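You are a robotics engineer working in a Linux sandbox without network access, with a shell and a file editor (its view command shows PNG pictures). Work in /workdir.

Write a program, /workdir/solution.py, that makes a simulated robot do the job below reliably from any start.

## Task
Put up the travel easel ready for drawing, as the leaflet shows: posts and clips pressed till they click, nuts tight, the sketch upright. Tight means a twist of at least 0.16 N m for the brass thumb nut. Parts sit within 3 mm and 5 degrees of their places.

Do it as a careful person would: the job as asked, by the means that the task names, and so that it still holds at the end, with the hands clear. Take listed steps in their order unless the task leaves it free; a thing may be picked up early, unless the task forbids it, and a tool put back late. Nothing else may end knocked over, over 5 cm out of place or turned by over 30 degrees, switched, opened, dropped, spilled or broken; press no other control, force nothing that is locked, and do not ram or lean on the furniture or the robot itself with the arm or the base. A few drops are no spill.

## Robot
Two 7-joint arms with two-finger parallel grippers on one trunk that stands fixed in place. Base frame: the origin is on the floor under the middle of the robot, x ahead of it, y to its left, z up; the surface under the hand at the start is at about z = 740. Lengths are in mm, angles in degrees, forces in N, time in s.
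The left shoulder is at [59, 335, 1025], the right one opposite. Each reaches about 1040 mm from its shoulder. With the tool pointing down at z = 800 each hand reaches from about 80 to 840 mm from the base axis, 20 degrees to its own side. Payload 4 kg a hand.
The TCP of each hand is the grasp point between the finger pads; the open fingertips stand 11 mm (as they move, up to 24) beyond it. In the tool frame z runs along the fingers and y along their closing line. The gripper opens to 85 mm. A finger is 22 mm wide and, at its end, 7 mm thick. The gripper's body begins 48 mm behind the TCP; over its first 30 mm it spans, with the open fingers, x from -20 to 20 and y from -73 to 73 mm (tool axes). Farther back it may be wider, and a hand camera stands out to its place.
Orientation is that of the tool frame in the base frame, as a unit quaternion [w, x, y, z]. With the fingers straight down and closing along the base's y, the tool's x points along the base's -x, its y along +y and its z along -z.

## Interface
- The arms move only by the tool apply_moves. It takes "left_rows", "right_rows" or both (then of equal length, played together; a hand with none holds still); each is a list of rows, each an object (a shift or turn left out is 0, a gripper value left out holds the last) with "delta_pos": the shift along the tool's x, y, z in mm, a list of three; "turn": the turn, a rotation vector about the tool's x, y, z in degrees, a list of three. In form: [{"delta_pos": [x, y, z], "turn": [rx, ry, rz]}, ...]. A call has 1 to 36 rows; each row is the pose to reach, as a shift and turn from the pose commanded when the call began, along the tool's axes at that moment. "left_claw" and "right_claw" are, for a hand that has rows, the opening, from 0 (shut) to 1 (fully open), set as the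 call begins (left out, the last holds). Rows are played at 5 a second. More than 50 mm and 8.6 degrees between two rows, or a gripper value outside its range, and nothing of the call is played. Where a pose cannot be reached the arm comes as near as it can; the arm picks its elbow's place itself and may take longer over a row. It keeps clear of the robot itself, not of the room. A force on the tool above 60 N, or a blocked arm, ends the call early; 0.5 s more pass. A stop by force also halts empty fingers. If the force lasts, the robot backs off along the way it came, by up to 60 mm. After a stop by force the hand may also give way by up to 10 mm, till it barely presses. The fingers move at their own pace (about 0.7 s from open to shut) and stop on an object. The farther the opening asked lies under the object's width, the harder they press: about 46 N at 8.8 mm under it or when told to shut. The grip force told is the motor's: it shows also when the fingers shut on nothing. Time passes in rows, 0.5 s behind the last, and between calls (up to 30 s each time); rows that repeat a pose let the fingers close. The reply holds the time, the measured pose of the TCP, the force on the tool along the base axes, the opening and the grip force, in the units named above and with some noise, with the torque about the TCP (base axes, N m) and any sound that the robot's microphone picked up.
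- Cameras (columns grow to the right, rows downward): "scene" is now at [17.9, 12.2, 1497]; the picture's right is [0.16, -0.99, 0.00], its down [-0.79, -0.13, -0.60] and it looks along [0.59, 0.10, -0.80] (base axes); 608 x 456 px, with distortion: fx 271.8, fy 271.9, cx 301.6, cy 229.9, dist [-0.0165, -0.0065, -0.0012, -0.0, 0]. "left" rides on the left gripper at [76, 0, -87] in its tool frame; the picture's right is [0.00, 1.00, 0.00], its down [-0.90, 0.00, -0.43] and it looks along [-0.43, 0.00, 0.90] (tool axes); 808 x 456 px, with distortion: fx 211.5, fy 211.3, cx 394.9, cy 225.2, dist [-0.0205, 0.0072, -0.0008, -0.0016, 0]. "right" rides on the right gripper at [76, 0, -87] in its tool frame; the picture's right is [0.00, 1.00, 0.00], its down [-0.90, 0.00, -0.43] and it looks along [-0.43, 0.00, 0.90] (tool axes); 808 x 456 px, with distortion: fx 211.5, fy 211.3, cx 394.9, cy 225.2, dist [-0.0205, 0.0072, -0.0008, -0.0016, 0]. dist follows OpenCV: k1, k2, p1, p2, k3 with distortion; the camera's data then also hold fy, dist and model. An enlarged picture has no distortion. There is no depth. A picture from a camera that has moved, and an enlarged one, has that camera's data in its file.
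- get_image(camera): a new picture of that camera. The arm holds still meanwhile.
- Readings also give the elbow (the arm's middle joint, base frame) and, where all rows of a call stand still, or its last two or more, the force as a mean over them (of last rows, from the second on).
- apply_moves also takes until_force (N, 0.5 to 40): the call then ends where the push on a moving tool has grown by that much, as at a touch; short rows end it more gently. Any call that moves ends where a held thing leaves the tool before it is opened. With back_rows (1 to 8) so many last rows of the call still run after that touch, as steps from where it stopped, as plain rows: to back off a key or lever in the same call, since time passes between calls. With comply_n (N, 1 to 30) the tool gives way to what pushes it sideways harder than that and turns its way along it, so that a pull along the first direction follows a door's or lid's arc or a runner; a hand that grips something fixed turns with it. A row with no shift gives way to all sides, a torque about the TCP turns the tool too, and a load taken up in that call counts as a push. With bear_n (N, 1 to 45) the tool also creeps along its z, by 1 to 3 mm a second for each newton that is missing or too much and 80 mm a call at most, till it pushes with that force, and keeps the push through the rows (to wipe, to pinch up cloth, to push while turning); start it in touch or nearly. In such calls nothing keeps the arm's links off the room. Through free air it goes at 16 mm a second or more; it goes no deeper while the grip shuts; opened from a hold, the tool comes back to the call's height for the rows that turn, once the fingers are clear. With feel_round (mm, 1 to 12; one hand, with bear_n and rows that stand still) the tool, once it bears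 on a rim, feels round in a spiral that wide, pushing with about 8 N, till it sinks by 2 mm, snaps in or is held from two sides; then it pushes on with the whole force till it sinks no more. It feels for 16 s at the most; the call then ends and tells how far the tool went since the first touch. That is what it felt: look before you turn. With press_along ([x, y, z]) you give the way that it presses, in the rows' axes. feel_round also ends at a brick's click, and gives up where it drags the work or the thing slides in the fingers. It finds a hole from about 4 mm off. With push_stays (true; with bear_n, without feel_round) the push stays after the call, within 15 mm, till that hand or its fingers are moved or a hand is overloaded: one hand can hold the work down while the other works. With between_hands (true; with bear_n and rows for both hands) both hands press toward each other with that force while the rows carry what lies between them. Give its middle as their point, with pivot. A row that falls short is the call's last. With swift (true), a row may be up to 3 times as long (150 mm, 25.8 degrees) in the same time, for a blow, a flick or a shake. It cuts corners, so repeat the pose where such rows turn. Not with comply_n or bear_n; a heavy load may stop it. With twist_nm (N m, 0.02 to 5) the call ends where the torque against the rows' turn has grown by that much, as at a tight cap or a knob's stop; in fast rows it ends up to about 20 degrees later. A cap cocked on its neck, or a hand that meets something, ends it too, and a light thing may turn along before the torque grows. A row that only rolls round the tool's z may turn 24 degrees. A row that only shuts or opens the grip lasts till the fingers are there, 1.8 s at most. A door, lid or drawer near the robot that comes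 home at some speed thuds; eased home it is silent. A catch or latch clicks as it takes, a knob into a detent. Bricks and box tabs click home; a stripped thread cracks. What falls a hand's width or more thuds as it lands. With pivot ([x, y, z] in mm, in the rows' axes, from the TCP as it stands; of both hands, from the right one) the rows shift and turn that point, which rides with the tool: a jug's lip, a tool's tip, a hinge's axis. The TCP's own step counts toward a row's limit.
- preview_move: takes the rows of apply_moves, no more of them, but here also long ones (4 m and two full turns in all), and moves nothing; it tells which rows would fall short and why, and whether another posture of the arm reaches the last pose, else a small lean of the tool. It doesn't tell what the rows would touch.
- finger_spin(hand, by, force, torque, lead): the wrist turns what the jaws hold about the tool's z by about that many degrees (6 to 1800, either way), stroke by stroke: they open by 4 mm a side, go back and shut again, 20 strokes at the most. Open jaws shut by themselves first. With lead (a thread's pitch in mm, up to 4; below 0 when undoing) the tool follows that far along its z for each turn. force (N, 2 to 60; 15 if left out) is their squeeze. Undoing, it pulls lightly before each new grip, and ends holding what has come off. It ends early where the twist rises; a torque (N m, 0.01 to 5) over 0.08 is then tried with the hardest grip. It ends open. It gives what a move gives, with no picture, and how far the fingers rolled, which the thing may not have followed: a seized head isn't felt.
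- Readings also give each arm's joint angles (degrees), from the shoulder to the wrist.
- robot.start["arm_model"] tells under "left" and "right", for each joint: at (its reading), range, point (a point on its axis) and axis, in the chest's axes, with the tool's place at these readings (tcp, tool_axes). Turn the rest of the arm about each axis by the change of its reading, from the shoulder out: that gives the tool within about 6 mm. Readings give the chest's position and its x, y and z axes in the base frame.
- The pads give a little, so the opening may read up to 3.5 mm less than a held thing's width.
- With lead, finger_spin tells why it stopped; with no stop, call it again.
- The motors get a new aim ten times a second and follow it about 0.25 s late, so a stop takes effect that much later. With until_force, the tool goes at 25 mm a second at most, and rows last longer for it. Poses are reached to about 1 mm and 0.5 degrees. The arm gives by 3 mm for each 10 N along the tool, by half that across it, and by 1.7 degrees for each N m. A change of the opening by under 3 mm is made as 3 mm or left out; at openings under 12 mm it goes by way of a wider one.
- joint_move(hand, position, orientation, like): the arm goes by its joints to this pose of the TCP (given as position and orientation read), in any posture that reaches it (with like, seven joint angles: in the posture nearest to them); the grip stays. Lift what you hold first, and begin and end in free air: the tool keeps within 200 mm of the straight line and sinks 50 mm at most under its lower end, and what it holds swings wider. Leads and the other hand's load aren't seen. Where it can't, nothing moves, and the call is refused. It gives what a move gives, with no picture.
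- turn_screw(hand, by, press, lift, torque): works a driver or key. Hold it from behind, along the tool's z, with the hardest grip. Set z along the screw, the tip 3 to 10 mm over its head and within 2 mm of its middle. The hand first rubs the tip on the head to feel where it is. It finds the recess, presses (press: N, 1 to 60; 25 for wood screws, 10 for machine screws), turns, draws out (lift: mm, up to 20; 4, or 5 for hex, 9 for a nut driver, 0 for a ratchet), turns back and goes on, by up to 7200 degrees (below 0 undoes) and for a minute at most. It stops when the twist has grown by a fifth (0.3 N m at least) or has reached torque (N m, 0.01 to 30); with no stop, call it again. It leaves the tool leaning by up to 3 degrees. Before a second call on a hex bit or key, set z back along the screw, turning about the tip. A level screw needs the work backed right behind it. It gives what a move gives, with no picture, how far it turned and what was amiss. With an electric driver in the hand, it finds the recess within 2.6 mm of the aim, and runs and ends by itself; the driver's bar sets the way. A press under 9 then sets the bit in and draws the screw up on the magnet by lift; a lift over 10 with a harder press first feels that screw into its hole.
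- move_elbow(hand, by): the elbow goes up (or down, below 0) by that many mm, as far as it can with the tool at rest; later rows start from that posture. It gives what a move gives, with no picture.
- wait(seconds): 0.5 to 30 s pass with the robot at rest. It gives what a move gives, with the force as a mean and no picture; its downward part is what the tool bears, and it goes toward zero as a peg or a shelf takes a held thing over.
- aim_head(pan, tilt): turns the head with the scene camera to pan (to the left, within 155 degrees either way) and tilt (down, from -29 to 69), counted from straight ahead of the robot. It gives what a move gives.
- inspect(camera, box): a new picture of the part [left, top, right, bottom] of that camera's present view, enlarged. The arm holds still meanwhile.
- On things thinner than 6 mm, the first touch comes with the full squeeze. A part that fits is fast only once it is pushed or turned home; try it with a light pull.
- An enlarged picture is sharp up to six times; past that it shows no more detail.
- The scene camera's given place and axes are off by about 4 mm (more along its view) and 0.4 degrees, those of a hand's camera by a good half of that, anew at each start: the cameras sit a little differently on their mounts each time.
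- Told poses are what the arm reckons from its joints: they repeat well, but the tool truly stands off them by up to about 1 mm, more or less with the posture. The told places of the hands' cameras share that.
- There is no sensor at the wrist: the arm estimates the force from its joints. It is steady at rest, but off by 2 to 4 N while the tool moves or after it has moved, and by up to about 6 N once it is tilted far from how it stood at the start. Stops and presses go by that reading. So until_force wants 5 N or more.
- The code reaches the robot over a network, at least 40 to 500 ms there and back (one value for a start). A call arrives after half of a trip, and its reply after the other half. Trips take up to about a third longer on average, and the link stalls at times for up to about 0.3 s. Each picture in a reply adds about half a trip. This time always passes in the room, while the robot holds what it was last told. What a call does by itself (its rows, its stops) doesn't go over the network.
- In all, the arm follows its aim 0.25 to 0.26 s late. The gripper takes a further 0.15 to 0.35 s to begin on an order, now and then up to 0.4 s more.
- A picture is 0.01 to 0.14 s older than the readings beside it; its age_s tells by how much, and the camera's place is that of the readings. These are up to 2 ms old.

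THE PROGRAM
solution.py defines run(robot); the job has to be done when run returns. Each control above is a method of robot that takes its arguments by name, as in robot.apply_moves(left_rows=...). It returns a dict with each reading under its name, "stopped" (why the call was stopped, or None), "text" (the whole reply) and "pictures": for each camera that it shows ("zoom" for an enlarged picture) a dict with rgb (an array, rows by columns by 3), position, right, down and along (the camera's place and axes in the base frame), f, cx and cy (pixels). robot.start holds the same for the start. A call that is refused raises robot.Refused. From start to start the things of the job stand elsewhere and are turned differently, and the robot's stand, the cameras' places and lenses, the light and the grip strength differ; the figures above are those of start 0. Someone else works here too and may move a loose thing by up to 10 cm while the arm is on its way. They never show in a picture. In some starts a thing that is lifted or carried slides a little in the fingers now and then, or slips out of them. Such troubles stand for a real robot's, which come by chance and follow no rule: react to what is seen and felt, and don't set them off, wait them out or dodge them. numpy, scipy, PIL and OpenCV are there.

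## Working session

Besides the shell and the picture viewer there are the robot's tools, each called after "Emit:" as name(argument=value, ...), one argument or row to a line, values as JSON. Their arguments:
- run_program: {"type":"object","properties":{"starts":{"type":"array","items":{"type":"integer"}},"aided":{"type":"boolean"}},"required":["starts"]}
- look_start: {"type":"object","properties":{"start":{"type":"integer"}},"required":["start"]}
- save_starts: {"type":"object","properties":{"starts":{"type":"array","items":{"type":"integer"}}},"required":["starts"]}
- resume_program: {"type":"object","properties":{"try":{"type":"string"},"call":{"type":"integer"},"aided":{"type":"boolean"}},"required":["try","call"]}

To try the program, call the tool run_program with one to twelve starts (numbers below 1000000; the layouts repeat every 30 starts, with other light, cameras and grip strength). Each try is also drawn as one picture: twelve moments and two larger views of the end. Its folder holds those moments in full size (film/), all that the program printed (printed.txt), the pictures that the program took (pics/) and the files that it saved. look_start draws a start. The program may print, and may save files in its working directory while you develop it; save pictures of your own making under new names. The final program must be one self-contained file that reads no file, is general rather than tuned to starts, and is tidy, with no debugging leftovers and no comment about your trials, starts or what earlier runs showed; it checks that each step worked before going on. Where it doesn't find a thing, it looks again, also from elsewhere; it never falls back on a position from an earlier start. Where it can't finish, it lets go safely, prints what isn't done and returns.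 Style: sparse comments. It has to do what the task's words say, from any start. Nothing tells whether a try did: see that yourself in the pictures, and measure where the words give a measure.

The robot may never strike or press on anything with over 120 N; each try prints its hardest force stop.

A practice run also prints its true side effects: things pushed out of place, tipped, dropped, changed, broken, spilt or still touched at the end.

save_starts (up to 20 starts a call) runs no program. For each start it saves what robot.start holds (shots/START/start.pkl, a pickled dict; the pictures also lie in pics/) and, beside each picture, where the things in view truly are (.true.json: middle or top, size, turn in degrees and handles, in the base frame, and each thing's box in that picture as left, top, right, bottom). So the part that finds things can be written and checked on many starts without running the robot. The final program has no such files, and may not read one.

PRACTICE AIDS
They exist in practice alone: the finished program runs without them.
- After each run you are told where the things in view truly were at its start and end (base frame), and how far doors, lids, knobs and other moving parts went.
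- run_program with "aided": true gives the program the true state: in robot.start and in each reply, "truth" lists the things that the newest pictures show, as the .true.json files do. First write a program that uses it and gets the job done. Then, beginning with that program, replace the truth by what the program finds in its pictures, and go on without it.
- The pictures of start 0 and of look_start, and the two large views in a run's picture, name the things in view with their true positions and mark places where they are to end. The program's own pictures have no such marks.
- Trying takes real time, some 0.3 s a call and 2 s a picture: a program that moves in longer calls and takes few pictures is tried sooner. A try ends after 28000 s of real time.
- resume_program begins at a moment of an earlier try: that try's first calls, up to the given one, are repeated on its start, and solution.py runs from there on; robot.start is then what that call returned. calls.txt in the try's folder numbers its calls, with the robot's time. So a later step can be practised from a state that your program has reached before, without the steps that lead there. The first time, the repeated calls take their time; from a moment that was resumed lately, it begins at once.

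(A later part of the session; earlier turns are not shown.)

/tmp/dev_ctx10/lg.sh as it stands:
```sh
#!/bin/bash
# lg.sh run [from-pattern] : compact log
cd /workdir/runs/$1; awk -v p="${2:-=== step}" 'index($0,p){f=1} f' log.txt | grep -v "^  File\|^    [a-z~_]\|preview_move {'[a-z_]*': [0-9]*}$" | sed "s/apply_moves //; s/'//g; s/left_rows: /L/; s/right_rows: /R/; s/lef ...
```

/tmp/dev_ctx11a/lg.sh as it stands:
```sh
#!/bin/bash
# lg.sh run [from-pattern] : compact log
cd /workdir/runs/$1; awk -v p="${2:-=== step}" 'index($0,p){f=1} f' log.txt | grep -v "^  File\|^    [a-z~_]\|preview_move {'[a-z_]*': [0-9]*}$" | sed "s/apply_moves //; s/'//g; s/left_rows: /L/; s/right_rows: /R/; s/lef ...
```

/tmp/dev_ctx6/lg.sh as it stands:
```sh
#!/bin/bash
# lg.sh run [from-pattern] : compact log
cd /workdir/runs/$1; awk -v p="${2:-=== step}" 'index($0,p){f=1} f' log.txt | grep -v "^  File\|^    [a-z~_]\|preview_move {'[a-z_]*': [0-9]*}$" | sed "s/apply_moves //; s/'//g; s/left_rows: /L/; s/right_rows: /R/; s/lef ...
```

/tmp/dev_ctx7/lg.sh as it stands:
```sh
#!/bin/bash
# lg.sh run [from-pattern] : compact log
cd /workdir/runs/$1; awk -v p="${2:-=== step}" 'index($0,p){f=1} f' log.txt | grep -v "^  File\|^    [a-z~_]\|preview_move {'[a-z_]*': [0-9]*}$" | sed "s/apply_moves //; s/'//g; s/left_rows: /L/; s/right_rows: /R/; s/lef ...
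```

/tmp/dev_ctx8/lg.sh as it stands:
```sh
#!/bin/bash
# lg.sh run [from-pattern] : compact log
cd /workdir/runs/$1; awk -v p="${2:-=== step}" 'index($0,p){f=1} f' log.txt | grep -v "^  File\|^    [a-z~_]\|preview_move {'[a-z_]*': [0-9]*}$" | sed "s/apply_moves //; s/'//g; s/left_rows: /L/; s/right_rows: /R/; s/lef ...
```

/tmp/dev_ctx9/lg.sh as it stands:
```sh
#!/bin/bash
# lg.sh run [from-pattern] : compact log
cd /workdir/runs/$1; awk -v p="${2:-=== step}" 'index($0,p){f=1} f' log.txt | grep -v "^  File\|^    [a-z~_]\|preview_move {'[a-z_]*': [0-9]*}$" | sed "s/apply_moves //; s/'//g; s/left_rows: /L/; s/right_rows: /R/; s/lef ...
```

Emit:
run_program(
  starts=[169,170,171,172,173,174,175,176,177],
)

```text
start 169: the program ran to its end; ended at 1191 s after 454 calls; force stops 0; side effects: none; picture: runs/031_start169/film.png
truly, at the start (base frame, mm): travel easel base middle [478.0, -28.0, 751.0], turned -90.0 degrees; easel cross rail middle [488.0, 171.0, 746.0], turned 0.0 degrees; sloping easel arm middle [395.0, -230.0, 762.0], turned -85.0 degrees; sloping easel arm middle [502.0, -338.0, 762.0], turned -100.0 degrees; easel ledge middle [490.0, 252.0, 752.0], turned 3.0 degrees; notched plywood board middle [451.0, 374.0, 824.0], turned 0.0 degrees; spiral drawing pad middle [450.0, 320.0, 820.0], turned 0.0 degrees; green drafting pencil middle [310.0, 34.0, 756.0], turned -70.0 degrees; blue gum eraser middle [343.0, -407.0, 753.0], turned -66.0 degrees; sealed sepia bottle middle [625.0, -85.0, 776.0], turned 58.0 degrees; short easel post middle [731.0, -310.0, 750.0], turned -43.0 degrees; short easel post middle [718.0, -382.0, 750.0], turned 18.0 degrees; tall easel post middle [465.0, -411.0, 804.0], turned -1.0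 degrees; tall easel post middle [513.0, -412.0, 804.0], turned -91.0 degrees; brass thumb nut middle [291.0, -379.0, 746.0], turned 2.0 degrees; brass thumb nut middle [289.0, -170.0, 746.0], turned -93.0 degrees
truly, at the end (base frame, mm): travel easel base middle [475.0, -36.0, 751.0], turned -89.0 degrees; easel cross rail middle [543.0, 1.0, 798.0], turned 91.0 degrees; sloping easel arm middle [469.0, -115.0, 845.0], turned -89.0 degrees; sloping easel arm middle [467.0, 115.0, 845.0], turned -89.0 degrees; easel ledge middle [400.0, -1.0, 820.0], turned -89.0 degrees; notched plywood board middle [496.0, 1.0, 850.0], turned -89.0 degrees; spiral drawing pad middle [487.0, 2.0, 859.0], turned -89.0 degrees; green drafting pencil middle [385.0, -1.0, 824.0], turned -89.0 degrees; blue gum eraser middle [463.0, -177.0, 763.0], turned -179.0 degrees; sealed sepia bottle middle [411.0, -177.0, 784.0], turned 13.0 degrees; short easel post middle [408.0, -116.0, 774.0], turned -89.0 degrees; tall easel post middle [542.0, 116.0, 806.0], turned -89.0 degrees; tall easel post middle [544.0, -114.0, 806.0], turned -89.0 degrees; brass thumb nut middle [398.0, -116.0, 832.0], turned 101.0 degrees; brass thumb nut middle [395.0, 114.0, 832.0], turned 14.0 degrees; black board clip middle [548.0, -63.0, 883.0], turned 91.0 degrees
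The easel is ready.
on easel: 17, calls 454, real 1519 s

start 170: the program ran to its end; ended at 1780 s after 665 calls; force stops 0; side effects: none; picture: runs/031_start170/film.png
truly, at the start (base frame, mm): travel easel base middle [605.0, 72.0, 751.0], turned -77.0 degrees; easel cross rail middle [364.0, 197.0, 746.0], turned -95.0 degrees; sloping easel arm middle [583.0, -139.0, 762.0], turned -90.0 degrees; sloping easel arm middle [431.0, -366.0, 762.0], turned 15.0 degrees; easel ledge middle [637.0, 337.0, 752.0], turned 9.0 degrees; notched plywood board middle [584.0, 513.0, 824.0], turned 5.0 degrees; spiral drawing pad middle [588.0, 459.0, 820.0], turned 5.0 degrees; green drafting pencil middle [445.0, 119.0, 756.0], turned -84.0 degrees; blue gum eraser middle [506.0, -377.0, 753.0], turned 86.0 degrees; sealed sepia bottle middle [780.0, -335.0, 776.0], turned -164.0 degrees; short easel post middle [709.0, -182.0, 750.0], turned 22.0 degrees; short easel post middle [712.0, -447.0, 750.0], turned -132.0 degrees; tall easel post middle [556.0, -265.0, 804.0], turned 0.0 degrees; tall easel post middle [604.0, -265.0, 804.0], turned -90.0 degrees; brass thumb nut middle [368.0, 21.0, 746.0], turned 123.0 degrees; brass thumb nut middle [601.0, -181.0, 746.0], turned -147.0 degrees
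truly, at the end (base frame, mm): travel easel base middle [604.0, 73.0, 751.0], turned -76.0 degrees; easel cross rail middle [661.0, 123.0, 798.0], turned 104.0 degrees; sloping easel arm middle [615.0, -5.0, 845.0], turned -76.0 degrees; sloping easel arm middle [561.0, 218.0, 845.0], turned -76.0 degrees; easel ledge middle [522.0, 90.0, 820.0], turned -76.0 degrees; notched plywood board middle [616.0, 112.0, 850.0], turned -76.0 degrees; spiral drawing pad middle [607.0, 110.0, 859.0], turned -76.0 degrees; green drafting pencil middle [445.0, 119.0, 756.0], turned -84.0 degrees; blue gum eraser middle [506.0, -377.0, 753.0], turned 86.0 degrees; sealed sepia bottle middle [780.0, -335.0, 776.0], turned -164.0 degrees; short easel post middle [502.0, 204.0, 774.0], turned -76.0 degrees; short easel post middle [556.0, -20.0, 774.0], turned -76.0 degrees; tall easel post middle [634.0, 236.0, 806.0], turned -76.0 degrees; tall easel post middle [688.0, 12.0, 806.0], turned -76.0 degrees; brass thumb nut middle [546.0, -22.0, 832.0], turned 43.0 degrees; brass thumb nut middle [492.0, 201.0, 832.0], turned -137.0 degrees
the right nut: the nut slipped out
the left clip: the clip slipped out
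the right clip: the clip is not where it was
the right clip: the clip is not where it was
the right clip: the clip did not come between the fingers
the right clip: the clip did not come between the fingers
the right clip: the clip is not where it was
the right clip: the clip did not come between the fingers
the right clip: the clip is not where it was
the right clip: the clip is not where it was
Not done: the right clip, the eraser, the bottle, the pencil.
on easel: 13, calls 665, real 2019 s

start 171: the program ran to its end; ended at 1263 s after 487 calls; force stops 0; side effects: none; picture: runs/031_start171/film.png
truly, at the start (base frame, mm): travel easel base middle [512.0, -2.0, 751.0], turned -91.0 degrees; easel cross rail middle [588.0, 210.0, 746.0], turned -4.0 degrees; sloping easel arm middle [540.0, -198.0, 762.0], turned -90.0 degrees; sloping easel arm middle [542.0, -252.0, 762.0], turned -89.0 degrees; easel ledge middle [508.0, 306.0, 752.0], turned 6.0 degrees; notched plywood board middle [610.0, 464.0, 824.0], turned -9.0 degrees; spiral drawing pad middle [601.0, 411.0, 820.0], turned -9.0 degrees; green drafting pencil middle [382.0, 10.0, 756.0], turned -89.0 degrees; blue gum eraser middle [369.0, -371.0, 753.0], turned 73.0 degrees; sealed sepia bottle middle [737.0, -297.0, 776.0], turned -124.0 degrees; short easel post middle [673.0, -33.0, 750.0], turned 71.0 degrees; short easel post middle [341.0, -296.0, 750.0], turned 57.0 degrees; tall easel post middle [504.0, -305.0, 804.0], turned 2.0 degrees; tall easel post middle [551.0, -304.0, 804.0], turned -88.0 degrees; brass thumb nut middle [346.0, -188.0, 746.0], turned 138.0 degrees; brass thumb nut middle [322.0, 37.0, 746.0], turned -9.0 degrees
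truly, at the end (base frame, mm): travel easel base middle [507.0, 2.0, 751.0], turned -89.0 degrees; easel cross rail middle [575.0, 38.0, 798.0], turned 91.0 degrees; sloping easel arm middle [499.0, 153.0, 845.0], turned -89.0 degrees; sloping easel arm middle [501.0, -77.0, 845.0], turned -89.0 degrees; easel ledge middle [432.0, 38.0, 820.0], turned -89.0 degrees; notched plywood board middle [528.0, 39.0, 850.0], turned -89.0 degrees; spiral drawing pad middle [519.0, 39.0, 859.0], turned -89.0 degrees; green drafting pencil middle [417.0, 36.0, 824.0], turned -89.0 degrees; blue gum eraser middle [494.0, -139.0, 763.0], turned 1.0 degrees; sealed sepia bottle middle [443.0, -139.0, 784.0], turned -154.0 degrees; short easel post middle [438.0, 153.0, 774.0], turned -89.0 degrees; short easel post middle [440.0, -77.0, 774.0], turned -89.0 degrees; tall easel post middle [574.0, 154.0, 806.0], turned -89.0 degrees; tall easel post middle [576.0, -76.0, 806.0], turned -90.0 degrees; brass thumb nut middle [430.0, -77.0, 832.0], turned 168.0 degrees; brass thumb nut middle [427.0, 152.0, 832.0], turned -108.0 degrees
the right nut: the nut did not come between the fingers
The easel is ready.
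on easel: 17, calls 487, real 1520 s

start 172: the program ran to its end; ended at 1489 s after 533 calls; force stops 0; side effects: none; picture: runs/031_start172/film.png
truly, at the start (base frame, mm): travel easel base middle [422.0, 62.0, 751.0], turned -94.0 degrees; easel cross rail middle [386.0, 279.0, 746.0], turned -2.0 degrees; sloping easel arm middle [357.0, -149.0, 762.0], turned -89.0 degrees; sloping easel arm middle [419.0, -203.0, 762.0], turned -91.0 degrees; easel ledge middle [371.0, 348.0, 752.0], turned -1.0 degrees; notched plywood board middle [481.0, 484.0, 824.0], turned 11.0 degrees; spiral drawing pad middle [490.0, 431.0, 820.0], turned 11.0 degrees; green drafting pencil middle [256.0, 57.0, 756.0], turned -98.0 degrees; blue gum eraser middle [226.0, -195.0, 753.0], turned 102.0 degrees; sealed sepia bottle middle [597.0, -214.0, 776.0], turned -172.0 degrees; short easel post middle [501.0, -325.0, 750.0], turned 27.0 degrees; short easel post middle [350.0, -348.0, 750.0], turned -9.0 degrees; tall easel post middle [439.0, -257.0, 804.0], turned -4.0 degrees; tall easel post middle [487.0, -260.0, 804.0], turned -94.0 degrees; brass thumb nut middle [320.0, -250.0, 746.0], turned -82.0 degrees; brass thumb nut middle [589.0, -116.0, 746.0], turned 104.0 degrees
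truly, at the end (base frame, mm): travel easel base middle [418.0, 62.0, 751.0], turned -93.0 degrees; easel cross rail middle [488.0, 95.0, 798.0], turned -93.0 degrees; sloping easel arm middle [418.0, 214.0, 845.0], turned -93.0 degrees; sloping easel arm middle [407.0, -16.0, 845.0], turned -93.0 degrees; easel ledge middle [345.0, 102.0, 820.0], turned -93.0 degrees; notched plywood board middle [440.0, 98.0, 850.0], turned -93.0 degrees; spiral drawing pad middle [431.0, 97.0, 859.0], turned -93.0 degrees; green drafting pencil middle [330.0, 100.0, 824.0], turned -93.0 degrees; blue gum eraser middle [397.0, -77.0, 763.0], turned -2.0 degrees; sealed sepia bottle middle [346.0, -75.0, 784.0], turned -122.0 degrees; short easel post middle [357.0, 216.0, 774.0], turned -93.0 degrees; short easel post middle [346.0, -13.0, 774.0], turned -93.0 degrees; tall easel post middle [493.0, 210.0, 806.0], turned -92.0 degrees; tall easel post middle [482.0, -20.0, 806.0], turned -93.0 degrees; brass thumb nut middle [336.0, -13.0, 832.0], turned -83.0 degrees; brass thumb nut middle [347.0, 217.0, 832.0], turned 106.0 degrees
the right clip: the clip slipped out
the right clip: the clip is not where it was
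The easel is ready.
on easel: 17, calls 533, real 1739 s

start 173: the program ran to its end; ended at 1334 s after 519 calls; force stops 0; side effects: none; picture: runs/031_start173/film.png
truly, at the start (base frame, mm): travel easel base middle [462.0, 106.0, 751.0], turned -88.0 degrees; easel cross rail middle [471.0, 327.0, 746.0], turned 0.0 degrees; sloping easel arm middle [338.0, -260.0, 762.0], turned -178.0 degrees; sloping easel arm middle [450.0, -130.0, 762.0], turned 84.0 degrees; easel ledge middle [524.0, 397.0, 752.0], turned -1.0 degrees; notched plywood board middle [569.0, 522.0, 824.0], turned -9.0 degrees; spiral drawing pad middle [560.0, 469.0, 820.0], turned -9.0 degrees; green drafting pencil middle [325.0, 123.0, 756.0], turned -92.0 degrees; blue gum eraser middle [286.0, -98.0, 753.0], turned 71.0 degrees; sealed sepia bottle middle [702.0, -186.0, 776.0], turned 3.0 degrees; short easel post middle [686.0, -269.0, 750.0], turned -116.0 degrees; short easel post middle [585.0, 185.0, 750.0], turned -91.0 degrees; tall easel post middle [446.0, -233.0, 804.0], turned -23.0 degrees; tall easel post middle [490.0, -252.0, 804.0], turned -113.0 degrees; brass thumb nut middle [591.0, 0.0, 746.0], turned 40.0 degrees; brass thumb nut middle [286.0, 237.0, 746.0], turned 161.0 degrees
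truly, at the end (base frame, mm): travel easel base middle [455.0, 107.0, 751.0], turned -87.0 degrees; easel cross rail middle [521.0, 148.0, 798.0], turned -87.0 degrees; sloping easel arm middle [453.0, 28.0, 845.0], turned -87.0 degrees; sloping easel arm middle [439.0, 258.0, 845.0], turned -87.0 degrees; easel ledge middle [378.0, 139.0, 820.0], turned -87.0 degrees; notched plywood board middle [474.0, 146.0, 850.0], turned -87.0 degrees; spiral drawing pad middle [465.0, 145.0, 859.0], turned -87.0 degrees; green drafting pencil middle [364.0, 137.0, 824.0], turned -87.0 degrees; blue gum eraser middle [449.0, -35.0, 763.0], turned 3.0 degrees; sealed sepia bottle middle [397.0, -36.0, 784.0], turned -50.0 degrees; short easel post middle [392.0, 25.0, 774.0], turned -87.0 degrees; short easel post middle [379.0, 254.0, 774.0], turned -86.0 degrees; tall easel post middle [514.0, 262.0, 806.0], turned -87.0 degrees; tall easel post middle [528.0, 33.0, 806.0], turned -87.0 degrees; brass thumb nut middle [382.0, 24.0, 832.0], turned -64.0 degrees; brass thumb nut middle [368.0, 254.0, 832.0], turned 30.0 degrees
the left clip: the clip did not come between the fingers
the pencil: the pencil slipped out
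The easel is ready.
on easel: 17, calls 519, real 1504 s

start 174: the program ran to its end; ended at 509 s after 219 calls; force stops 0; side effects: none; picture: runs/031_start174/film.png
truly, at the start (base frame, mm): travel easel base middle [420.0, 9.0, 751.0], turned -90.0 degrees; easel cross rail middle [450.0, 225.0, 746.0], turned 6.0 degrees; sloping easel arm middle [401.0, -195.0, 762.0], turned -87.0 degrees; sloping easel arm middle [447.0, -248.0, 762.0], turned -90.0 degrees; easel ledge middle [428.0, 294.0, 752.0], turned 0.0 degrees; notched plywood board middle [516.0, 429.0, 824.0], turned -20.0 degrees; spiral drawing pad middle [497.0, 379.0, 820.0], turned -20.0 degrees; green drafting pencil middle [266.0, 41.0, 756.0], turned -104.0 degrees; blue gum eraser middle [505.0, -467.0, 753.0], turned 95.0 degrees; sealed sepia bottle middle [418.0, -470.0, 776.0], turned 7.0 degrees; short easel post middle [253.0, -86.0, 750.0], turned -18.0 degrees; short easel post middle [577.0, -87.0, 750.0], turned -97.0 degrees; tall easel post middle [431.0, -344.0, 804.0], turned 12.0 degrees; tall easel post middle [478.0, -334.0, 804.0], turned -78.0 degrees; brass thumb nut middle [576.0, 48.0, 746.0], turned -171.0 degrees; brass thumb nut middle [563.0, -173.0, 746.0], turned -63.0 degrees
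truly, at the end (base frame, mm): travel easel base middle [415.0, 12.0, 751.0], turned -89.0 degrees; easel cross rail middle [450.0, 225.0, 746.0], turned 6.0 degrees; sloping easel arm middle [401.0, -195.0, 762.0], turned -87.0 degrees; sloping easel arm middle [447.0, -248.0, 762.0], turned -90.0 degrees; easel ledge middle [428.0, 294.0, 752.0], turned 0.0 degrees; notched plywood board middle [516.0, 429.0, 824.0], turned -20.0 degrees; spiral drawing pad middle [497.0, 379.0, 820.0], turned -20.0 degrees; green drafting pencil middle [266.0, 41.0, 756.0], turned -104.0 degrees; blue gum eraser middle [505.0, -467.0, 753.0], turned 95.0 degrees; sealed sepia bottle middle [418.0, -470.0, 776.0], turned 7.0 degrees; short easel post middle [253.0, -86.0, 750.0], turned -18.0 degrees; short easel post middle [600.0, -128.0, 750.0], turned 109.0 degrees; tall easel post middle [484.0, -66.0, 806.0], turned -89.0 degrees; tall easel post middle [481.0, 164.0, 806.0], turned -89.0 degrees; brass thumb nut middle [576.0, 48.0, 746.0], turned -171.0 degrees; brass thumb nut middle [563.0, -173.0, 746.0], turned -63.0 degrees
the left short post: the short post slipped out
the left short post: it is not in its place
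the left short post: it is not in its place
the left short post: it is not in its place
the left short post: it is not in its place
the left short post: it is not in its place
the left short post: it is not in its place
the left short post: it is not in its place
Not done: the left short post, the right short post, the rail, the left arm, the right arm, the ledge, the left nut, the right nut, the board, the pad, the left clip, the right clip, the eraser, the bottle, the pencil.
on easel: 2, calls 219, real 534 s

start 175: the program ran to its end; ended at 1331 s after 515 calls; force stops 0; side effects: none; picture: runs/031_start175/film.png
truly, at the start (base frame, mm): travel easel base middle [415.0, 103.0, 751.0], turned -88.0 degrees; easel cross rail middle [401.0, 341.0, 746.0], turned 5.0 degrees; sloping easel arm middle [241.0, -169.0, 762.0], turned -16.0 degrees; sloping easel arm middle [398.0, -146.0, 762.0], turned -91.0 degrees; easel ledge middle [377.0, 424.0, 752.0], turned 1.0 degrees; notched plywood board middle [405.0, 559.0, 824.0], turned -4.0 degrees; spiral drawing pad middle [400.0, 505.0, 820.0], turned -4.0 degrees; green drafting pencil middle [270.0, 149.0, 756.0], turned -92.0 degrees; blue gum eraser middle [664.0, -60.0, 753.0], turned -99.0 degrees; sealed sepia bottle middle [484.0, -304.0, 776.0], turned 89.0 degrees; short easel post middle [522.0, -93.0, 750.0], turned 24.0 degrees; short easel post middle [579.0, -192.0, 750.0], turned -112.0 degrees; tall easel post middle [384.0, -224.0, 804.0], turned 6.0 degrees; tall easel post middle [432.0, -219.0, 804.0], turned -84.0 degrees; brass thumb nut middle [220.0, 87.0, 746.0], turned 111.0 degrees; brass thumb nut middle [551.0, 48.0, 746.0], turned -162.0 degrees
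truly, at the end (base frame, mm): travel easel base middle [410.0, 103.0, 751.0], turned -88.0 degrees; easel cross rail middle [477.0, 141.0, 798.0], turned -88.0 degrees; sloping easel arm middle [406.0, 24.0, 845.0], turned -88.0 degrees; sloping easel arm middle [397.0, 254.0, 845.0], turned -88.0 degrees; easel ledge middle [334.0, 136.0, 820.0], turned -88.0 degrees; notched plywood board middle [429.0, 139.0, 850.0], turned -88.0 degrees; spiral drawing pad middle [420.0, 141.0, 859.0], turned -88.0 degrees; green drafting pencil middle [319.0, 135.0, 824.0], turned -88.0 degrees; blue gum eraser middle [400.0, -39.0, 763.0], turned -178.0 degrees; sealed sepia bottle middle [350.0, -39.0, 784.0], turned -120.0 degrees; short easel post middle [336.0, 252.0, 774.0], turned -88.0 degrees; short easel post middle [345.0, 22.0, 774.0], turned -88.0 degrees; tall easel post middle [472.0, 257.0, 806.0], turned -88.0 degrees; tall easel post middle [481.0, 27.0, 806.0], turned -88.0 degrees; brass thumb nut middle [326.0, 251.0, 832.0], turned 60.0 degrees; brass thumb nut middle [335.0, 22.0, 832.0], turned -20.0 degrees
the left short post: the short post did not come between the fingers
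The easel is ready.
on easel: 17, calls 515, real 1548 s

start 176: the program ran to its end; ended at 1277 s after 484 calls; force stops 0; side effects: none; picture: runs/031_start176/film.png
truly, at the start (base frame, mm): travel easel base middle [412.0, -5.0, 751.0], turned -90.0 degrees; easel cross rail middle [538.0, 104.0, 746.0], turned 90.0 degrees; sloping easel arm middle [417.0, -198.0, 762.0], turned -90.0 degrees; sloping easel arm middle [361.0, -240.0, 762.0], turned -92.0 degrees; easel ledge middle [362.0, 263.0, 752.0], turned 0.0 degrees; notched plywood board middle [521.0, 438.0, 824.0], turned 17.0 degrees; spiral drawing pad middle [536.0, 386.0, 820.0], turned 17.0 degrees; green drafting pencil middle [269.0, 58.0, 756.0], turned -109.0 degrees; blue gum eraser middle [278.0, -114.0, 753.0], turned 21.0 degrees; sealed sepia bottle middle [529.0, -457.0, 776.0], turned 61.0 degrees; short easel post middle [555.0, -197.0, 750.0], turned -20.0 degrees; short easel post middle [248.0, -394.0, 750.0], turned -93.0 degrees; tall easel post middle [405.0, -296.0, 804.0], turned 0.0 degrees; tall easel post middle [453.0, -296.0, 804.0], turned -90.0 degrees; brass thumb nut middle [275.0, -180.0, 746.0], turned 129.0 degrees; brass thumb nut middle [223.0, -264.0, 746.0], turned -10.0 degrees
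truly, at the end (base frame, mm): travel easel base middle [409.0, -3.0, 751.0], turned -89.0 degrees; easel cross rail middle [477.0, 33.0, 798.0], turned 90.0 degrees; sloping easel arm middle [401.0, 148.0, 845.0], turned -90.0 degrees; sloping easel arm middle [403.0, -82.0, 845.0], turned -90.0 degrees; easel ledge middle [334.0, 33.0, 820.0], turned -89.0 degrees; notched plywood board middle [430.0, 33.0, 850.0], turned -89.0 degrees; spiral drawing pad middle [421.0, 36.0, 859.0], turned -89.0 degrees; green drafting pencil middle [319.0, 36.0, 824.0], turned -89.0 degrees; blue gum eraser middle [395.0, -144.0, 763.0], turned 0.0 degrees; sealed sepia bottle middle [345.0, -144.0, 784.0], turned 56.0 degrees; short easel post middle [342.0, -82.0, 774.0], turned -89.0 degrees; tall easel post middle [478.0, -81.0, 806.0], turned -90.0 degrees; tall easel post middle [476.0, 149.0, 806.0], turned -89.0 degrees; brass thumb nut middle [329.0, 148.0, 832.0], turned 111.0 degrees; brass thumb nut middle [332.0, -82.0, 832.0], turned -15.0 degrees; black board clip middle [480.0, 98.0, 883.0], turned -90.0 degrees
The easel is ready.
on easel: 17, calls 484, real 1448 s

start 177: the program ran to its end; ended at 1239 s after 480 calls; force stops 0; side effects: none; picture: runs/031_start177/film.png
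truly, at the start (base frame, mm): travel easel base middle [521.0, 166.0, 751.0], turned -88.0 degrees; easel cross rail middle [535.0, 366.0, 746.0], turned 0.0 degrees; sloping easel arm middle [329.0, -58.0, 762.0], turned 178.0 degrees; sloping easel arm middle [537.0, -100.0, 762.0], turned -93.0 degrees; easel ledge middle [526.0, 445.0, 752.0], turned 2.0 degrees; notched plywood board middle [549.0, 594.0, 824.0], turned -23.0 degrees; spiral drawing pad middle [527.0, 544.0, 820.0], turned -23.0 degrees; green drafting pencil middle [336.0, 142.0, 756.0], turned -98.0 degrees; blue gum eraser middle [664.0, 69.0, 753.0], turned -106.0 degrees; sealed sepia bottle middle [720.0, -299.0, 776.0], turned 140.0 degrees; short easel post middle [390.0, -121.0, 750.0], turned -79.0 degrees; short easel post middle [564.0, -324.0, 750.0], turned 155.0 degrees; tall easel post middle [497.0, -179.0, 804.0], turned 10.0 degrees; tall easel post middle [544.0, -171.0, 804.0], turned -80.0 degrees; brass thumb nut middle [628.0, -46.0, 746.0], turned 105.0 degrees; brass thumb nut middle [344.0, 343.0, 746.0], turned 19.0 degrees
truly, at the end (base frame, mm): travel easel base middle [516.0, 167.0, 751.0], turned -87.0 degrees; easel cross rail middle [582.0, 206.0, 798.0], turned -88.0 degrees; sloping easel arm middle [502.0, 318.0, 845.0], turned -87.0 degrees; sloping easel arm middle [512.0, 88.0, 845.0], turned -88.0 degrees; easel ledge middle [439.0, 200.0, 820.0], turned -87.0 degrees; notched plywood board middle [535.0, 203.0, 850.0], turned -87.0 degrees; spiral drawing pad middle [526.0, 206.0, 859.0], turned -87.0 degrees; green drafting pencil middle [425.0, 198.0, 824.0], turned -87.0 degrees; blue gum eraser middle [507.0, 25.0, 763.0], turned -178.0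 degrees; sealed sepia bottle middle [457.0, 24.0, 784.0], turned 84.0 degrees; short easel post middle [451.0, 85.0, 774.0], turned -87.0 degrees; short easel post middle [441.0, 315.0, 774.0], turned -87.0 degrees; tall easel post middle [577.0, 321.0, 806.0], turned -87.0 degrees; tall easel post middle [587.0, 92.0, 806.0], turned -88.0 degrees; brass thumb nut middle [431.0, 315.0, 832.0], turned -26.0 degrees; brass thumb nut middle [441.0, 85.0, 832.0], turned -77.0 degrees
The easel is ready.
on easel: 17, calls 480, real 1414 s
```

```bash
cd /workdir/dev; ./lg.sh 031_start174 "=== step 2" 190 | sed 's/ j\[[-0-9,]*\]//' | grep -v "^> \(measure\|let_go\|put\|send_home\)" | head -120
```

```text
=== step 2 the left short post call 89 real 355
> attempt the left short post 
   plan short post at [254. -86. 750.] up [100   0   0] cost 7.6 2.1s [(0, 71, L, 90, 0.2, 0.2), (71, 1, R, 45, 1.1, 2.5)]
   plan short post at [577. -88. 750.] up [100   0   0] cost 7.5 1.8s [(0, 287, R, 90, 0.2, 0.2), (287, 1, L, 45, 1.1, 2.4)]
> take right short post   
   #91 {R14, claw: 1.0} t242 p[578.2,-85.8,837.1] F[-0.7,1.4,-0.7] w85.1 g0.0
   #93 {R5, claw: 0.35} t247 p[578.7,-85.8,801.2] F[-0.9,0.1,0.1] w29.6 g0.0
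   #94 {R13, until_force: 9} t251 p[578.6,-85.3,767.8] F[-0.2,0.8,0.4] w29.6 g0.0
     feel left -0.7
   #95 {R1, claw: 0.0} t252 p[578.7,-85.2,768.1] F[-0.2,0.8,0.4] w20.0 g39.6
   #96 {R5} t254 p[578.8,-85.9,803.3] F[0.7,1.5,-0.4] w20.0 g39.6
     fits 0.99/0.97 0.79/0.86 0.78/0.86 0.55/0.80 0.36/0.77 0.77/0.86 0.54/0.80 0.70/0.86 0.71/0.86 0.40/0.75 0.28/0.77 0.69/0.86 0.38/0.75 0.70/0.88
     took True [-15.2   0.1  18.2] r[-0.1 90.3 -0.1]
> lay_down right 
   #98 {R10} t258 p[604.8,-241.7,781.9] F[-0.3,0.3,-0.3] w20.0 g40.3
     fits 0.91/0.97
     held [-15.3  -0.   18.2] r[-0.1 90.2 -0.1]
   #100 {R2} t260 p[605.4,-240.9,775.6] F[0.1,0.0,-0.5] w20.0 g39.4
   #101 {R8, until_force: 6} t262 p[605.0,-241.8,768.3] F[0.3,0.6,3.5] w20.0 g39.6
     feel left 1.7
   #102 {R1, claw: 0.35} t264 p[605.0,-241.9,766.5] F[0.2,0.9,0.5] w29.6 g0.0
   #103 {R6} t266 p[604.7,-241.5,836.9] F[-0.7,1.2,-1.2] w29.6 g0.0
   plan short post at [ 605. -245.  750.] up [100   0   0] cost 3.6 1.9s [(0, 1, L, 45, 1.1, 2.4)]
> take left short post   
   #105 {R15, claw: 1.0} t271 p[399.7,-571.3,1028.5] F[-1.0,0.9,0.0] w85.1 g0.1
   #107 {L21, claw: 1.0} t277 p[606.9,-177.8,860.0] F[-0.4,-1.2,0.2] w85.1 g0.1
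   #108 {L4, claw: 1.0} t279 p[605.0,-176.7,814.1] F[0.0,-0.5,0.3] w85.1 g0.1
   #110 {L5, claw: 0.35} t283 p[606.2,-203.4,787.7] F[-1.0,-0.1,0.4] w30.4 g0.0
   #111 {L13, until_force: 9} t287 p[605.6,-225.5,765.5] F[1.1,0.8,1.0] w30.4 g0.1
     feel left 0.3
   #112 {L1, claw: 0.0} t288 p[605.6,-225.5,765.7] F[0.9,0.9,1.3] w20.0 g40.2
   #113 {L5} t290 p[605.5,-225.3,800.8] F[0.0,-1.1,-1.0] w20.0 g39.8
     fits 0.99/0.97 0.77/0.84 0.77/0.84 0.29/0.68 0.38/0.80 0.77/0.84 0.40/0.80 0.70/0.85 0.70/0.85 0.37/0.73 0.28/0.78 0.70/0.85 0.40/0.74 0.77/0.87
     took True [10.3  0.  32.5] r[-166.3    0.2   68.9]
> insert left the left short post
   #115 {L21} t293 p[561.5,-162.9,933.3] F[0.8,-0.3,0.2] w0.0 g29.2 STOP stopped in row 7 (left hand): the held thing left the tool; the commanded pose is now the m
! insert: the short post slipped out
! attempt: the short post slipped out
> attempt the left short post 
> check the left short post
   #117 {L21, claw: 1.0} t299 p[399.8,570.1,1029.9] F[-0.6,-1.7,-1.1] w85.1 g0.0
   #119 {R21, claw: 1.0} t304 p[369.9,-37.0,912.3] F[1.1,0.3,1.0] w85.1 g0.0
   #120 {R7, claw: 1.0} t307 p[362.1,153.4,871.9] F[-0.7,-0.4,-0.2] w85.1 g0.1
     fits 1.00/0.97
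     easel [414.   47.6 740. ] r[ -0.   -0.  -89.6]
     fits 1.00/0.97 0.16/0.43 0.16/0.43 0.60/0.56 0.32/0.66 0.42/0.64 0.57/0.57 0.64/0.55
     check the left short post off 5.0 [ 0.3 -0.6  0.1 -1.2  0.9  0.7] 0.64 0.55
> fasten_post the left short post
   #123 {R14, claw: 1.0} t312 p[344.0,161.0,897.0] F[-0.6,-0.1,0.4] w85.1 g0.0
   #124 {R3, claw: 0.0} t315 p[342.3,161.9,841.8] F[-0.6,0.6,1.4] w0.0 g32.2
   #125 {R9, until_force: 7} t317 p[342.8,161.7,824.1] F[-1.9,0.6,0.2] w0.0 g31.6
     feel left 0.4
   #126 {R6, bear_n: 26.4, press_along: [0.0, 0.0, 1.0]} t319 p[343.3,161.6,787.2] F[-1.6,0.9,0.4] w0.0 g30.8
   #127 {R6, bear_n: 36.4, press_along: [0.01, 0.0, 1.0]} t322 p[343.6,162.0,785.4] F[-6.0,-11.7,36.1] w0.0 g30.0
   #128 {R6, bear_n: 45.0, press_along: [0.0, -0.0, 1.0]} t324 p[343.6,162.0,785.4] F[-7.3,-15.2,46.4] w0.0 g29.7
   #129 {R6, bear_n: 2.9, press_along: [-0.0, -0.0, 1.0]} t326 p[343.5,162.0,785.5] F[-0.1,0.4,2.5] w0.0 g31.0
   #130 {R6} t328 p[343.4,161.7,854.6] F[-0.9,0.1,-0.3] w0.0 g30.9
   #131 {R1, claw: 1.0} t330 p[343.5,161.6,854.4] F[-0.8,0.1,-0.3] w85.1 g0.1
> check the left short post right
     fits 1.00/0.98
     easel [414.6  47.8 740.3] r[  0.   -0.  -89.5]
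     fits 1.00/0.98 0.12/0.69 0.12/0.69 0.32/0.67 0.31/0.67 0.28/0.67 0.28/0.72 0.32/0.71
     check the left short post off inf [-0.1 -0.4 -0.5 -0.9 -0.   0.6] 0.32 0.71
! attempt: it is not in its place
> attempt the left short post 
> check the left short post
   #134 {R14, claw: 1.0} t336 p[361.6,153.4,871.3] F[0.4,0.7,0.7] w85.1 g0.0
     fits 1.00/0.98
     easel [414.6  47.4 740. ] r[  0.   -0.  -89.6]
     fits 1.00/0.98 0.16/0.44 0.16/0.44 0.58/0.56 0.37/0.57 0.54/0.57 0.60/0.55 0.56/0.57
     check the left short post off 5.5 [-0.4  0.1  1.2  0.8 -0.1 -0.3] 0.56 0.57
> fasten_post the left short post
   #137 {R14, claw: 1.0} t341 p[343.1,160.7,897.1] F[0.4,0.9,0.8] w85.1 g0.1
   #138 {R3, claw: 0.0} t343 p[343.2,162.4,841.6] F[0.0,-0.4,-0.2] w0.0 g30.9
   #139 {R10, until_force: 7} t346 p[343.8,161.2,823.9] F[0.0,1.7,0.9] w0.0 g30.8
     feel left 0.2
   #140 {R6, bear_n: 24.8, press_along: [-0.0, 0.0, 1.0]} t348 p[342.9,161.1,787.4] F[-0.6,1.2,0.2] w0.0 g30.5
   #141 {R6, bear_n: 34.8, press_along: [-0.0, 0.0, 1.0]} t350 p[343.7,161.7,785.7] F[-5.5,-10.2,34.9] w0.0 g29.8
   #142 {R6, bear_n: 44.8, press_along: [-0.0, -0.0, 1.0]} t352 p[343.6,161.7,785.7] F[-7.1,-13.7,45.3] w0.0 g29.4
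   #143 {R6, bear_n: 1.3, press_along: [-0.0, -0.0, 1.0]} t354 p[343.7,161.3,785.9] F[-0.7,1.1,1.4] w0.0 g30.9
   #144 {R6} t357 p[343.8,161.7,856.3] F[-0.2,0.7,-0.9] w0.0 g30.1
   #145 {R1, claw: 1.0} t359 p[343.8,161.5,855.8] F[-0.3,0.6,-0.9] w85.1 g0.0
> check the left short post right
     fits 1.00/0.98
     easel [414.3  47.8 740.3] r[ -0.   -0.  -89.6]
     fits 1.00/0.98 0.16/0.68 0.16/0.68 0.32/0.67 0.24/0.67 0.44/0.61 0.38/0.61 0.43/0.61
     check the left short post off inf [-0.   0.1  0.2  0.3 -0.4 -0.3] 0.43 0.61
! attempt: it is not in its place
> attempt the left short post 
> check the left short post
   #148 {R14, claw: 1.0} t364 p[361.3,152.6,871.8] F[-0.5,0.3,-0.4] w85.1 g0.1
     fits 1.00/0.99
     easel [414.5  47.3 740. ] r[  0.   -0.  -89.6]
     fits 1.00/0.99 0.16/0.46 0.16/0.46 0.59/0.57 0.38/0.57 0.36/0.67 0.58/0.58 0.59/0.56
     check the left short post off 4.8 [ 0.4 -0.8 -0.2 -1.6 -0.5  1.3] 0.59 0.56
> fasten_post the left short post
   #151 {R14, claw: 1.0} t370 p[343.4,161.6,896.2] F[0.0,0.8,0.4] w85.1 g0.1
   #152 {R3, claw: 0.0} t371 p[343.0,161.5,842.1] F[-0.1,1.3,0.0] w0.0 g32.1
   #153 {R9, until_force: 7} t374 p[343.4,161.0,824.2] F[-0.6,1.8,-0.3] w0.0 g31.7
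     feel left 0.5
   #154 {R6, bear_n: 25.0, press_along: [0.0, 0.0, 1.0]} t376 p[343.3,160.9,787.1] F[0.0,0.5,0.0] w0.0 g31.7
   #155 {R6, bear_n: 35.0, press_along: [0.0, 0.0, 1.0]} t378 p[343.7,161.5,785.8] F[-5.6,-11.8,34.8] w0.0 g29.6
   #156 {R6, bear_n: 45.0, press_along: [-0.0, -0.0, 1.0]} t380 p[343.6,161.5,785.8] F[-6.9,-15.2,45.1] w0.0 g30.0
   #157 {R6, bear_n: 1.5, press_along: [-0.0, -0.0, 1.0]} t382 p[343.8,161.5,786.0] F[-0.5,0.6,0.4] w0.0 g32.1
   #158 {R6} t385 p[343.8,161.4,855.7] F[-0.9,-0.7,-1.0] w0.0 g32.2
   #159 {R1, claw: 1.0} t386 p[343.8,161.4,855.4] F[-1.0,-0.8,-0.9] w85.1 g0.1
> check the left short post right
     fits 1.00/0.98
     easel [414.5  47.8 740.4] r[  0.   -0.1 -89.5]
     fits 1.00/0.98 0.10/0.61 0.10/0.61 0.32/0.66 0.28/0.66 0.38/0.58 0.36/0.73 0.28/0.73
     check the left short post off inf [-0.3  0.6 -0.4 -0.4  0.2  0.4] 0.28 0.73
! attempt: it is not in its place
> attempt the left short post 
> check the left short post
   #162 {R14, claw: 1.0} t392 p[361.6,153.3,871.5] F[-0.6,0.2,-0.3] w85.1 g0.0
     fits 0.99/0.98
     easel [414.4  47.5 740. ] r[  0.   -0.  -89.5]
     fits 0.99/0.98 0.19/0.45 0.19/0.45 0.58/0.56 0.39/0.57 0.30/0.66 0.58/0.57 0.54/0.58
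     check the left short post off 5.1 [-0.5  0.1  1.2  1.   0.1  0.7] 0.54 0.58
> fasten_post the left short post
```

```bash
cd /workdir/dev; ./lg.sh 031_start170 "=== step 12" 170 | sed 's/ j\[[-0-9,]*\]//' | grep -v "^> \(measure\|let_go\|put\|send_home\|survey\)" | grep "^[>!=]\|plan\|fits\|took\|claw: 0.0\|check\|feel\|STOP" | cut -c1-170 | head -130
```

```text
=== step 12 the left clip call 307 real 1151
> attempt the left clip 
   plan clip at [ 624. -374.  751.] up [   0  -10 -100] cost 3.7 1.0s [(0, 4, R, 90, 0.0, 0.0), (4, 2, L, 75, 0.1, 0.0)]
   plan clip at [ 421. -226.  751.] up [   0  -10 -100] cost 0.2 0.6s [(0, 2, L, 75, 0.1, 0.0)]
> take left clip   
     fits 0.65/0.68 0.66/0.68 0.38/0.57 0.20/0.57 0.65/0.67 0.43/0.58 0.42/0.57 0.42/0.57 0.28/0.49 0.23/0.44 0.41/0.56 0.27/0.49 0.37/0.66 0.54/0.61
     took False 
   plan clip at [ 422. -224.  753.] up [  0 100   0] cost 6.3 1.2s [(0, 192, R, 0, 0.0, 0.0), (192, 2, L, 60, 1.4, 1.4)]
> take right clip   
     feel left 0.2
   #321 {R1, claw: 0.0} t981 p[417.1,-231.6,782.7] F[1.0,0.5,1.2] w39.9 g42.6
     fits 1.00/0.92 0.50/0.93 0.50/0.93 0.25/0.64 0.30/0.51 0.53/0.88 0.23/0.65 0.35/0.93 0.34/0.93 0.29/0.34 0.28/0.81 0.36/0.93 0.33/0.84 0.32/0.78
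     took True [ 8.2  0.  17.9] r[-69.2  69.3 -69.5]
> lay_down right 
     fits 0.99/0.97
     feel left 2.4
   plan clip at [ 696. -155.  753.] up [  0 100   0] cost 2.8 1.1s [(0, 2, L, 60, 1.4, 1.4)]
> take left clip   
     feel left 0.4
   #339 {L1, claw: 0.0} t1014 p[674.0,-155.0,775.3] F[3.0,0.3,-3.4] w39.9 g41.6
     fits 1.00/0.94 0.45/0.94 0.47/0.92 0.31/0.87 0.28/0.84 0.47/0.92 0.32/0.49 0.37/0.89 0.42/0.88 0.37/0.45 0.29/0.85 0.43/0.93 0.30/0.84 0.64/0.93
     took True [ 1.6 -0.  23.9] r[-23.3  23.5 -88. ]
   #342 {L18} t1018 p[674.3,-154.6,979.1] F[2.8,0.0,-3.6] w0.0 g4.4 STOP stopped in row 5 (left hand): the held thing left the tool; the commande
! attempt: the clip slipped out
> attempt the left clip 
> check the left clip
     fits 0.82/0.83 0.84/0.83 0.55/0.81 0.54/0.81 0.78/0.82 0.55/0.81
     fits 0.82/0.83 0.84/0.83 0.55/0.81 0.54/0.81 0.78/0.82 0.55/0.81 0.12/0.08 0.12/0.08 0.00/0.00 0.22/0.11 0.16/0.03 0.18/0.08 0.00/0.00
     check the left clip off inf [0. 0. 0. 0. 0. 0.] 0.0 0.0
> find_lost 
   plan clip at [ 624. -374.  751.] up [   0  -10 -100] cost 3.7 0.7s [(0, 4, R, 90, 0.0, 0.0), (4, 2, L, 75, 0.1, 0.0)]
   plan clip at [ 337. -116.  753.] up [   0 -100    0] cost 8.0 1.7s [(1, 10, R, 30, 1.5, 2.8), (10, 3, L, 90, 0.0, 0.2)]
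> take right clip   
     fits 0.22/0.73 0.46/0.79 0.26/0.71 0.28/0.66 0.47/0.80 0.28/0.73 0.36/0.96 0.21/0.79 0.26/0.89 0.16/0.83 0.35/0.96 0.21/0.69 0.64/0.89 0.44/0.90
     took False 
   plan clip at [ 623. -376.  753.] up [  0 100   0] cost 6.7 1.3s [(0, 246, R, 0, 0.0, 0.0), (246, 1, L, 60, 1.6, 1.6)]
> take right clip   
     feel left -0.2
   #373 {R1, claw: 0.0} t1071 p[622.7,-368.4,782.6] F[0.0,0.7,1.9] w39.9 g42.5
     fits 1.00/0.99 0.23/0.85 0.30/0.85 0.31/0.80 0.24/0.60 0.27/0.84 0.34/0.79 0.44/0.97 0.47/0.97 0.29/0.65 0.28/0.87 0.46/0.97 0.27/0.65 0.64/0.97
     took True [-7.9 -0.1 17.7] r[-69.3 -70.   69.2]
> lay_down right 
     fits 0.99/0.97
     feel left 2.3
   plan clip at [ 696. -155.  753.] up [  0 100   0] cost 3.2 0.7s [(0, 1, L, 60, 1.6, 1.6)]
> take left clip   
     feel left -0.5
   #390 {L1, claw: 0.0} t1105 p[674.9,-154.1,774.3] F[3.2,-1.0,-2.9] w39.9 g42.8
     fits 1.00/0.94 0.65/0.91 0.64/0.91 0.36/0.87 0.27/0.74 0.63/0.91 0.36/0.87 0.44/0.87 0.40/0.89 0.37/0.43 0.45/0.93 0.43/0.87 0.39/0.42 0.43/0.96
     took True [ 2.3  0.1 23. ] r[-110.6 -110.4   29.8]
> aim left the left clip
     fits 1.00/1.00
     fits 0.86/0.83 0.81/0.82 0.42/0.71 0.62/0.83 0.89/0.80 0.58/0.73
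     feel left 0.3
> aim left the left clip
     fits 1.00/0.99
     fits 0.83/0.74 0.82/0.75 0.56/0.73 0.56/0.77 0.91/0.67 0.60/0.77
> check the left clip left
     fits 0.83/0.71 0.85/0.71 0.56/0.71 0.39/0.58 0.85/0.70 0.57/0.71
     fits 0.83/0.71 0.85/0.71 0.56/0.71 0.39/0.58 0.85/0.70 0.57/0.71 0.31/0.81 0.31/0.81 0.99/0.92 0.79/0.94 0.58/0.98
     check the left clip off 6.3 [-0.   2.8  1.9 -1.1 -1.5 -1. ] 0.58 0.98
> fasten_clip the left clip
   #402 {L5, claw: 0.0} t1123 p[682.8,192.8,948.9] F[0.5,-0.6,-0.2] w0.0 g34.9
   #404 {R21, claw: 0.0} t1128 p[470.8,144.4,859.8] F[1.9,0.2,0.2] w0.0 g34.1
   #406 {R2, claw: 0.0} t1130 p[468.6,145.0,862.1] F[2.0,1.8,1.1] w0.0 g34.4
   #410 {L10, until_force: 7} t1137 p[674.5,191.5,909.4] F[2.4,-0.6,0.8] w0.0 g33.3 STOP stopped in row 9 (left hand): the force on the tool change
     feel left 4.9
> check the left clip left
     fits 0.41/0.77 0.84/0.72 0.61/0.76 0.66/0.70 0.84/0.72 0.62/0.75
     fits 0.41/0.77 0.84/0.72 0.61/0.76 0.66/0.70 0.84/0.72 0.62/0.75 0.97/0.98
     check the left clip off 0.6 [0.5 0.4 0.3 0.5 0.1 0. ] 0.97 0.98
=== step 13 the right clip call 422 real 1351
> attempt the right clip 
   plan clip at [ 337. -116.  753.] up [   0 -100    0] cost 7.4 0.9s [(1, 258, L, 30, 1.5, 2.1), (258, 3, R, 90, 0.0, 0.2)]
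> take left clip   
     fits 0.76/0.90 0.76/0.90 0.51/0.86 0.43/0.84 0.77/0.91 0.54/0.87 0.59/0.92 0.58/0.92 0.58/0.77 0.48/0.84 0.59/0.92 0.49/0.85 0.68/0.88 0.67/0.89
     took False 
   plan clip at [325. -71. 751.] up [   0  -10 -100] cost 0.2 1.5s [(0, 3, L, 90, 0.0, 0.2)]
> take left clip   
     fits 0.31/0.63 0.53/0.96 0.27/0.39 0.42/0.49 0.54/0.96 0.39/0.50 0.28/0.62 0.49/0.97 0.38/0.50 0.39/0.56 0.51/0.96 0.38/0.50 0.23/0.55 0.44/0.98
     took False 
   plan clip at [324. -56. 753.] up [  0 100   0] cost 6.8 1.6s [(1, 8, R, 30, 0.5, 2.6), (8, 3, L, 90, 0.0, 0.2)]
> take right clip   
! take: the clip is not where it was
     fits 0.15/0.77 0.29/0.28 0.39/0.56 0.32/1.00 0.38/0.55 0.33/1.00 0.16/0.70 0.34/0.55 0.31/0.97 0.25/0.27 0.31/0.96 0.34/0.55 0.10/0.74 0.26/0.99
! attempt: the clip is not where it was
> attempt the right clip 
> find_lost 
   plan clip at [ 337. -117.  753.] up [   0 -100    0] cost 7.4 1.3s [(0, 258, L, 30, 1.5, 2.1), (258, 3, R, 90, 0.0, 0.2)]
> take left clip   
     fits 0.78/0.92 0.78/0.92 0.54/0.89 0.44/0.85 0.78/0.92 0.54/0.89 0.54/0.85 0.39/0.95 0.51/0.91 0.44/0.89 0.39/0.95 0.55/0.85 0.69/0.93 0.69/0.93
     took False 
   plan clip at [325. -71. 753.] up [  0 100   0] cost 6.8 1.0s [(1, 221, R, 45, 2.0, 1.1), (221, 3, R, 90, 0.0, 0.2)]
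> take right clip   
! take: the clip is not where it was
     fits 0.14/0.99 0.32/0.99 0.28/1.00 0.17/0.97 0.36/0.93 0.35/0.93 0.15/0.97 0.31/0.94 0.31/0.98 0.20/0.95 0.32/0.94 0.41/0.96 0.10/0.97 0.17/0.93
! attempt: the clip is not where it was
> attempt the right clip 
> find_lost 
   plan clip at [ 337. -117.  753.] up [   0 -100    0] cost 7.4 1.0s [(0, 258, L, 30, 1.5, 2.1), (258, 3, R, 90, 0.0, 0.2)]
> take left clip   
     fits 0.72/0.87 0.68/0.87 0.54/0.84 0.43/0.84 0.68/0.87 0.55/0.83 0.50/0.84 0.37/0.94 0.55/0.85 0.39/0.83 0.33/0.94 0.55/0.85 0.59/0.89 0.63/0.89
     took False 
   plan clip at [328. -71. 753.] up [   0 -100    0] cost 7.4 0.9s [(0, 258, L, 30, 1.5, 2.1), (258, 3, R, 90, 0.0, 0.2)]
> take left clip   
     fits 0.41/0.73 0.63/0.99 0.46/0.67 0.47/0.59 0.62/0.98 0.47/0.65 0.19/0.66 0.65/0.98 0.46/0.61 0.44/0.68 0.67/0.98 0.36/0.60 0.43/0.79 0.56/0.63
     took False 
   plan clip at [327. -58. 753.] up [   0 -100    0] cost 7.4 0.8s [(0, 258, L, 30, 1.5, 2.1), (258, 3, R, 90, 0.0, 0.2)]
> take left clip   
     fits 0.32/0.64 0.34/0.28 0.61/0.97 0.43/0.52 0.41/0.55 0.65/0.96 0.25/0.61 0.50/0.98 0.35/0.49 0.29/0.21 0.55/0.98 0.35/0.53 0.40/0.68 0.50/0.52
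     took False 
   plan clip at [327. -44. 753.] up [   0 -100    0] cost 7.4 0.9s [(0, 258, L, 30, 1.5, 2.1), (258, 3, R, 90, 0.0, 0.2)]
> take left clip   
     feel left -0.1
   #489 {L1, claw: 0.0} t1334 p[338.8,-36.8,768.9] F[0.8,-0.1,0.4] w0.0 g32.3
! take: the clip did not come between the fingers
     fits 0.39/0.80 0.58/0.99 0.47/0.52 0.41/0.60 0.61/0.99 0.58/0.99 0.24/0.77 0.57/0.95 0.37/0.50 0.53/0.98 0.56/0.96 0.43/0.55 0.44/0.89 0.62/1.00
! attempt: the clip did not come between the fingers
> attempt the right clip 
> find_lost 
   plan clip at [ 337. -117.  753.] up [   0 -100    0] cost 7.9 1.7s [(1, 283, L, 30, 1.6, 2.2), (283, 2, R, 90, 0.2, 0.4)]
> take left clip   
     fits 0.79/0.90 0.80/0.90 0.51/0.91 0.40/0.82 0.79/0.91 0.53/0.91 0.51/0.86 0.44/0.95 0.48/0.91 0.50/0.86 0.43/0.95 0.53/0.86 0.70/0.93 0.71/0.93
     took False 
   plan clip at [328. -72. 753.] up [   0 -100    0] cost 7.9 1.2s [(1, 283, L, 30, 1.6, 2.2), (283, 2, R, 90, 0.2, 0.4)]
> take left clip   
     fits 0.32/0.68 0.51/0.60 0.64/0.97 0.38/0.53 0.63/0.95 0.57/0.99 0.18/0.60 0.63/0.97 0.38/0.57 0.35/0.55 0.64/0.97 0.31/0.53 0.36/0.75 0.54/0.57
     took False 
   plan clip at [326. -58. 753.] up [  0 100   0] cost 7.2 1.7s [(1, 212, L, 30, 0.5, 2.3), (212, 3, L, 75, 0.1, 0.7)]
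> take left clip   
```

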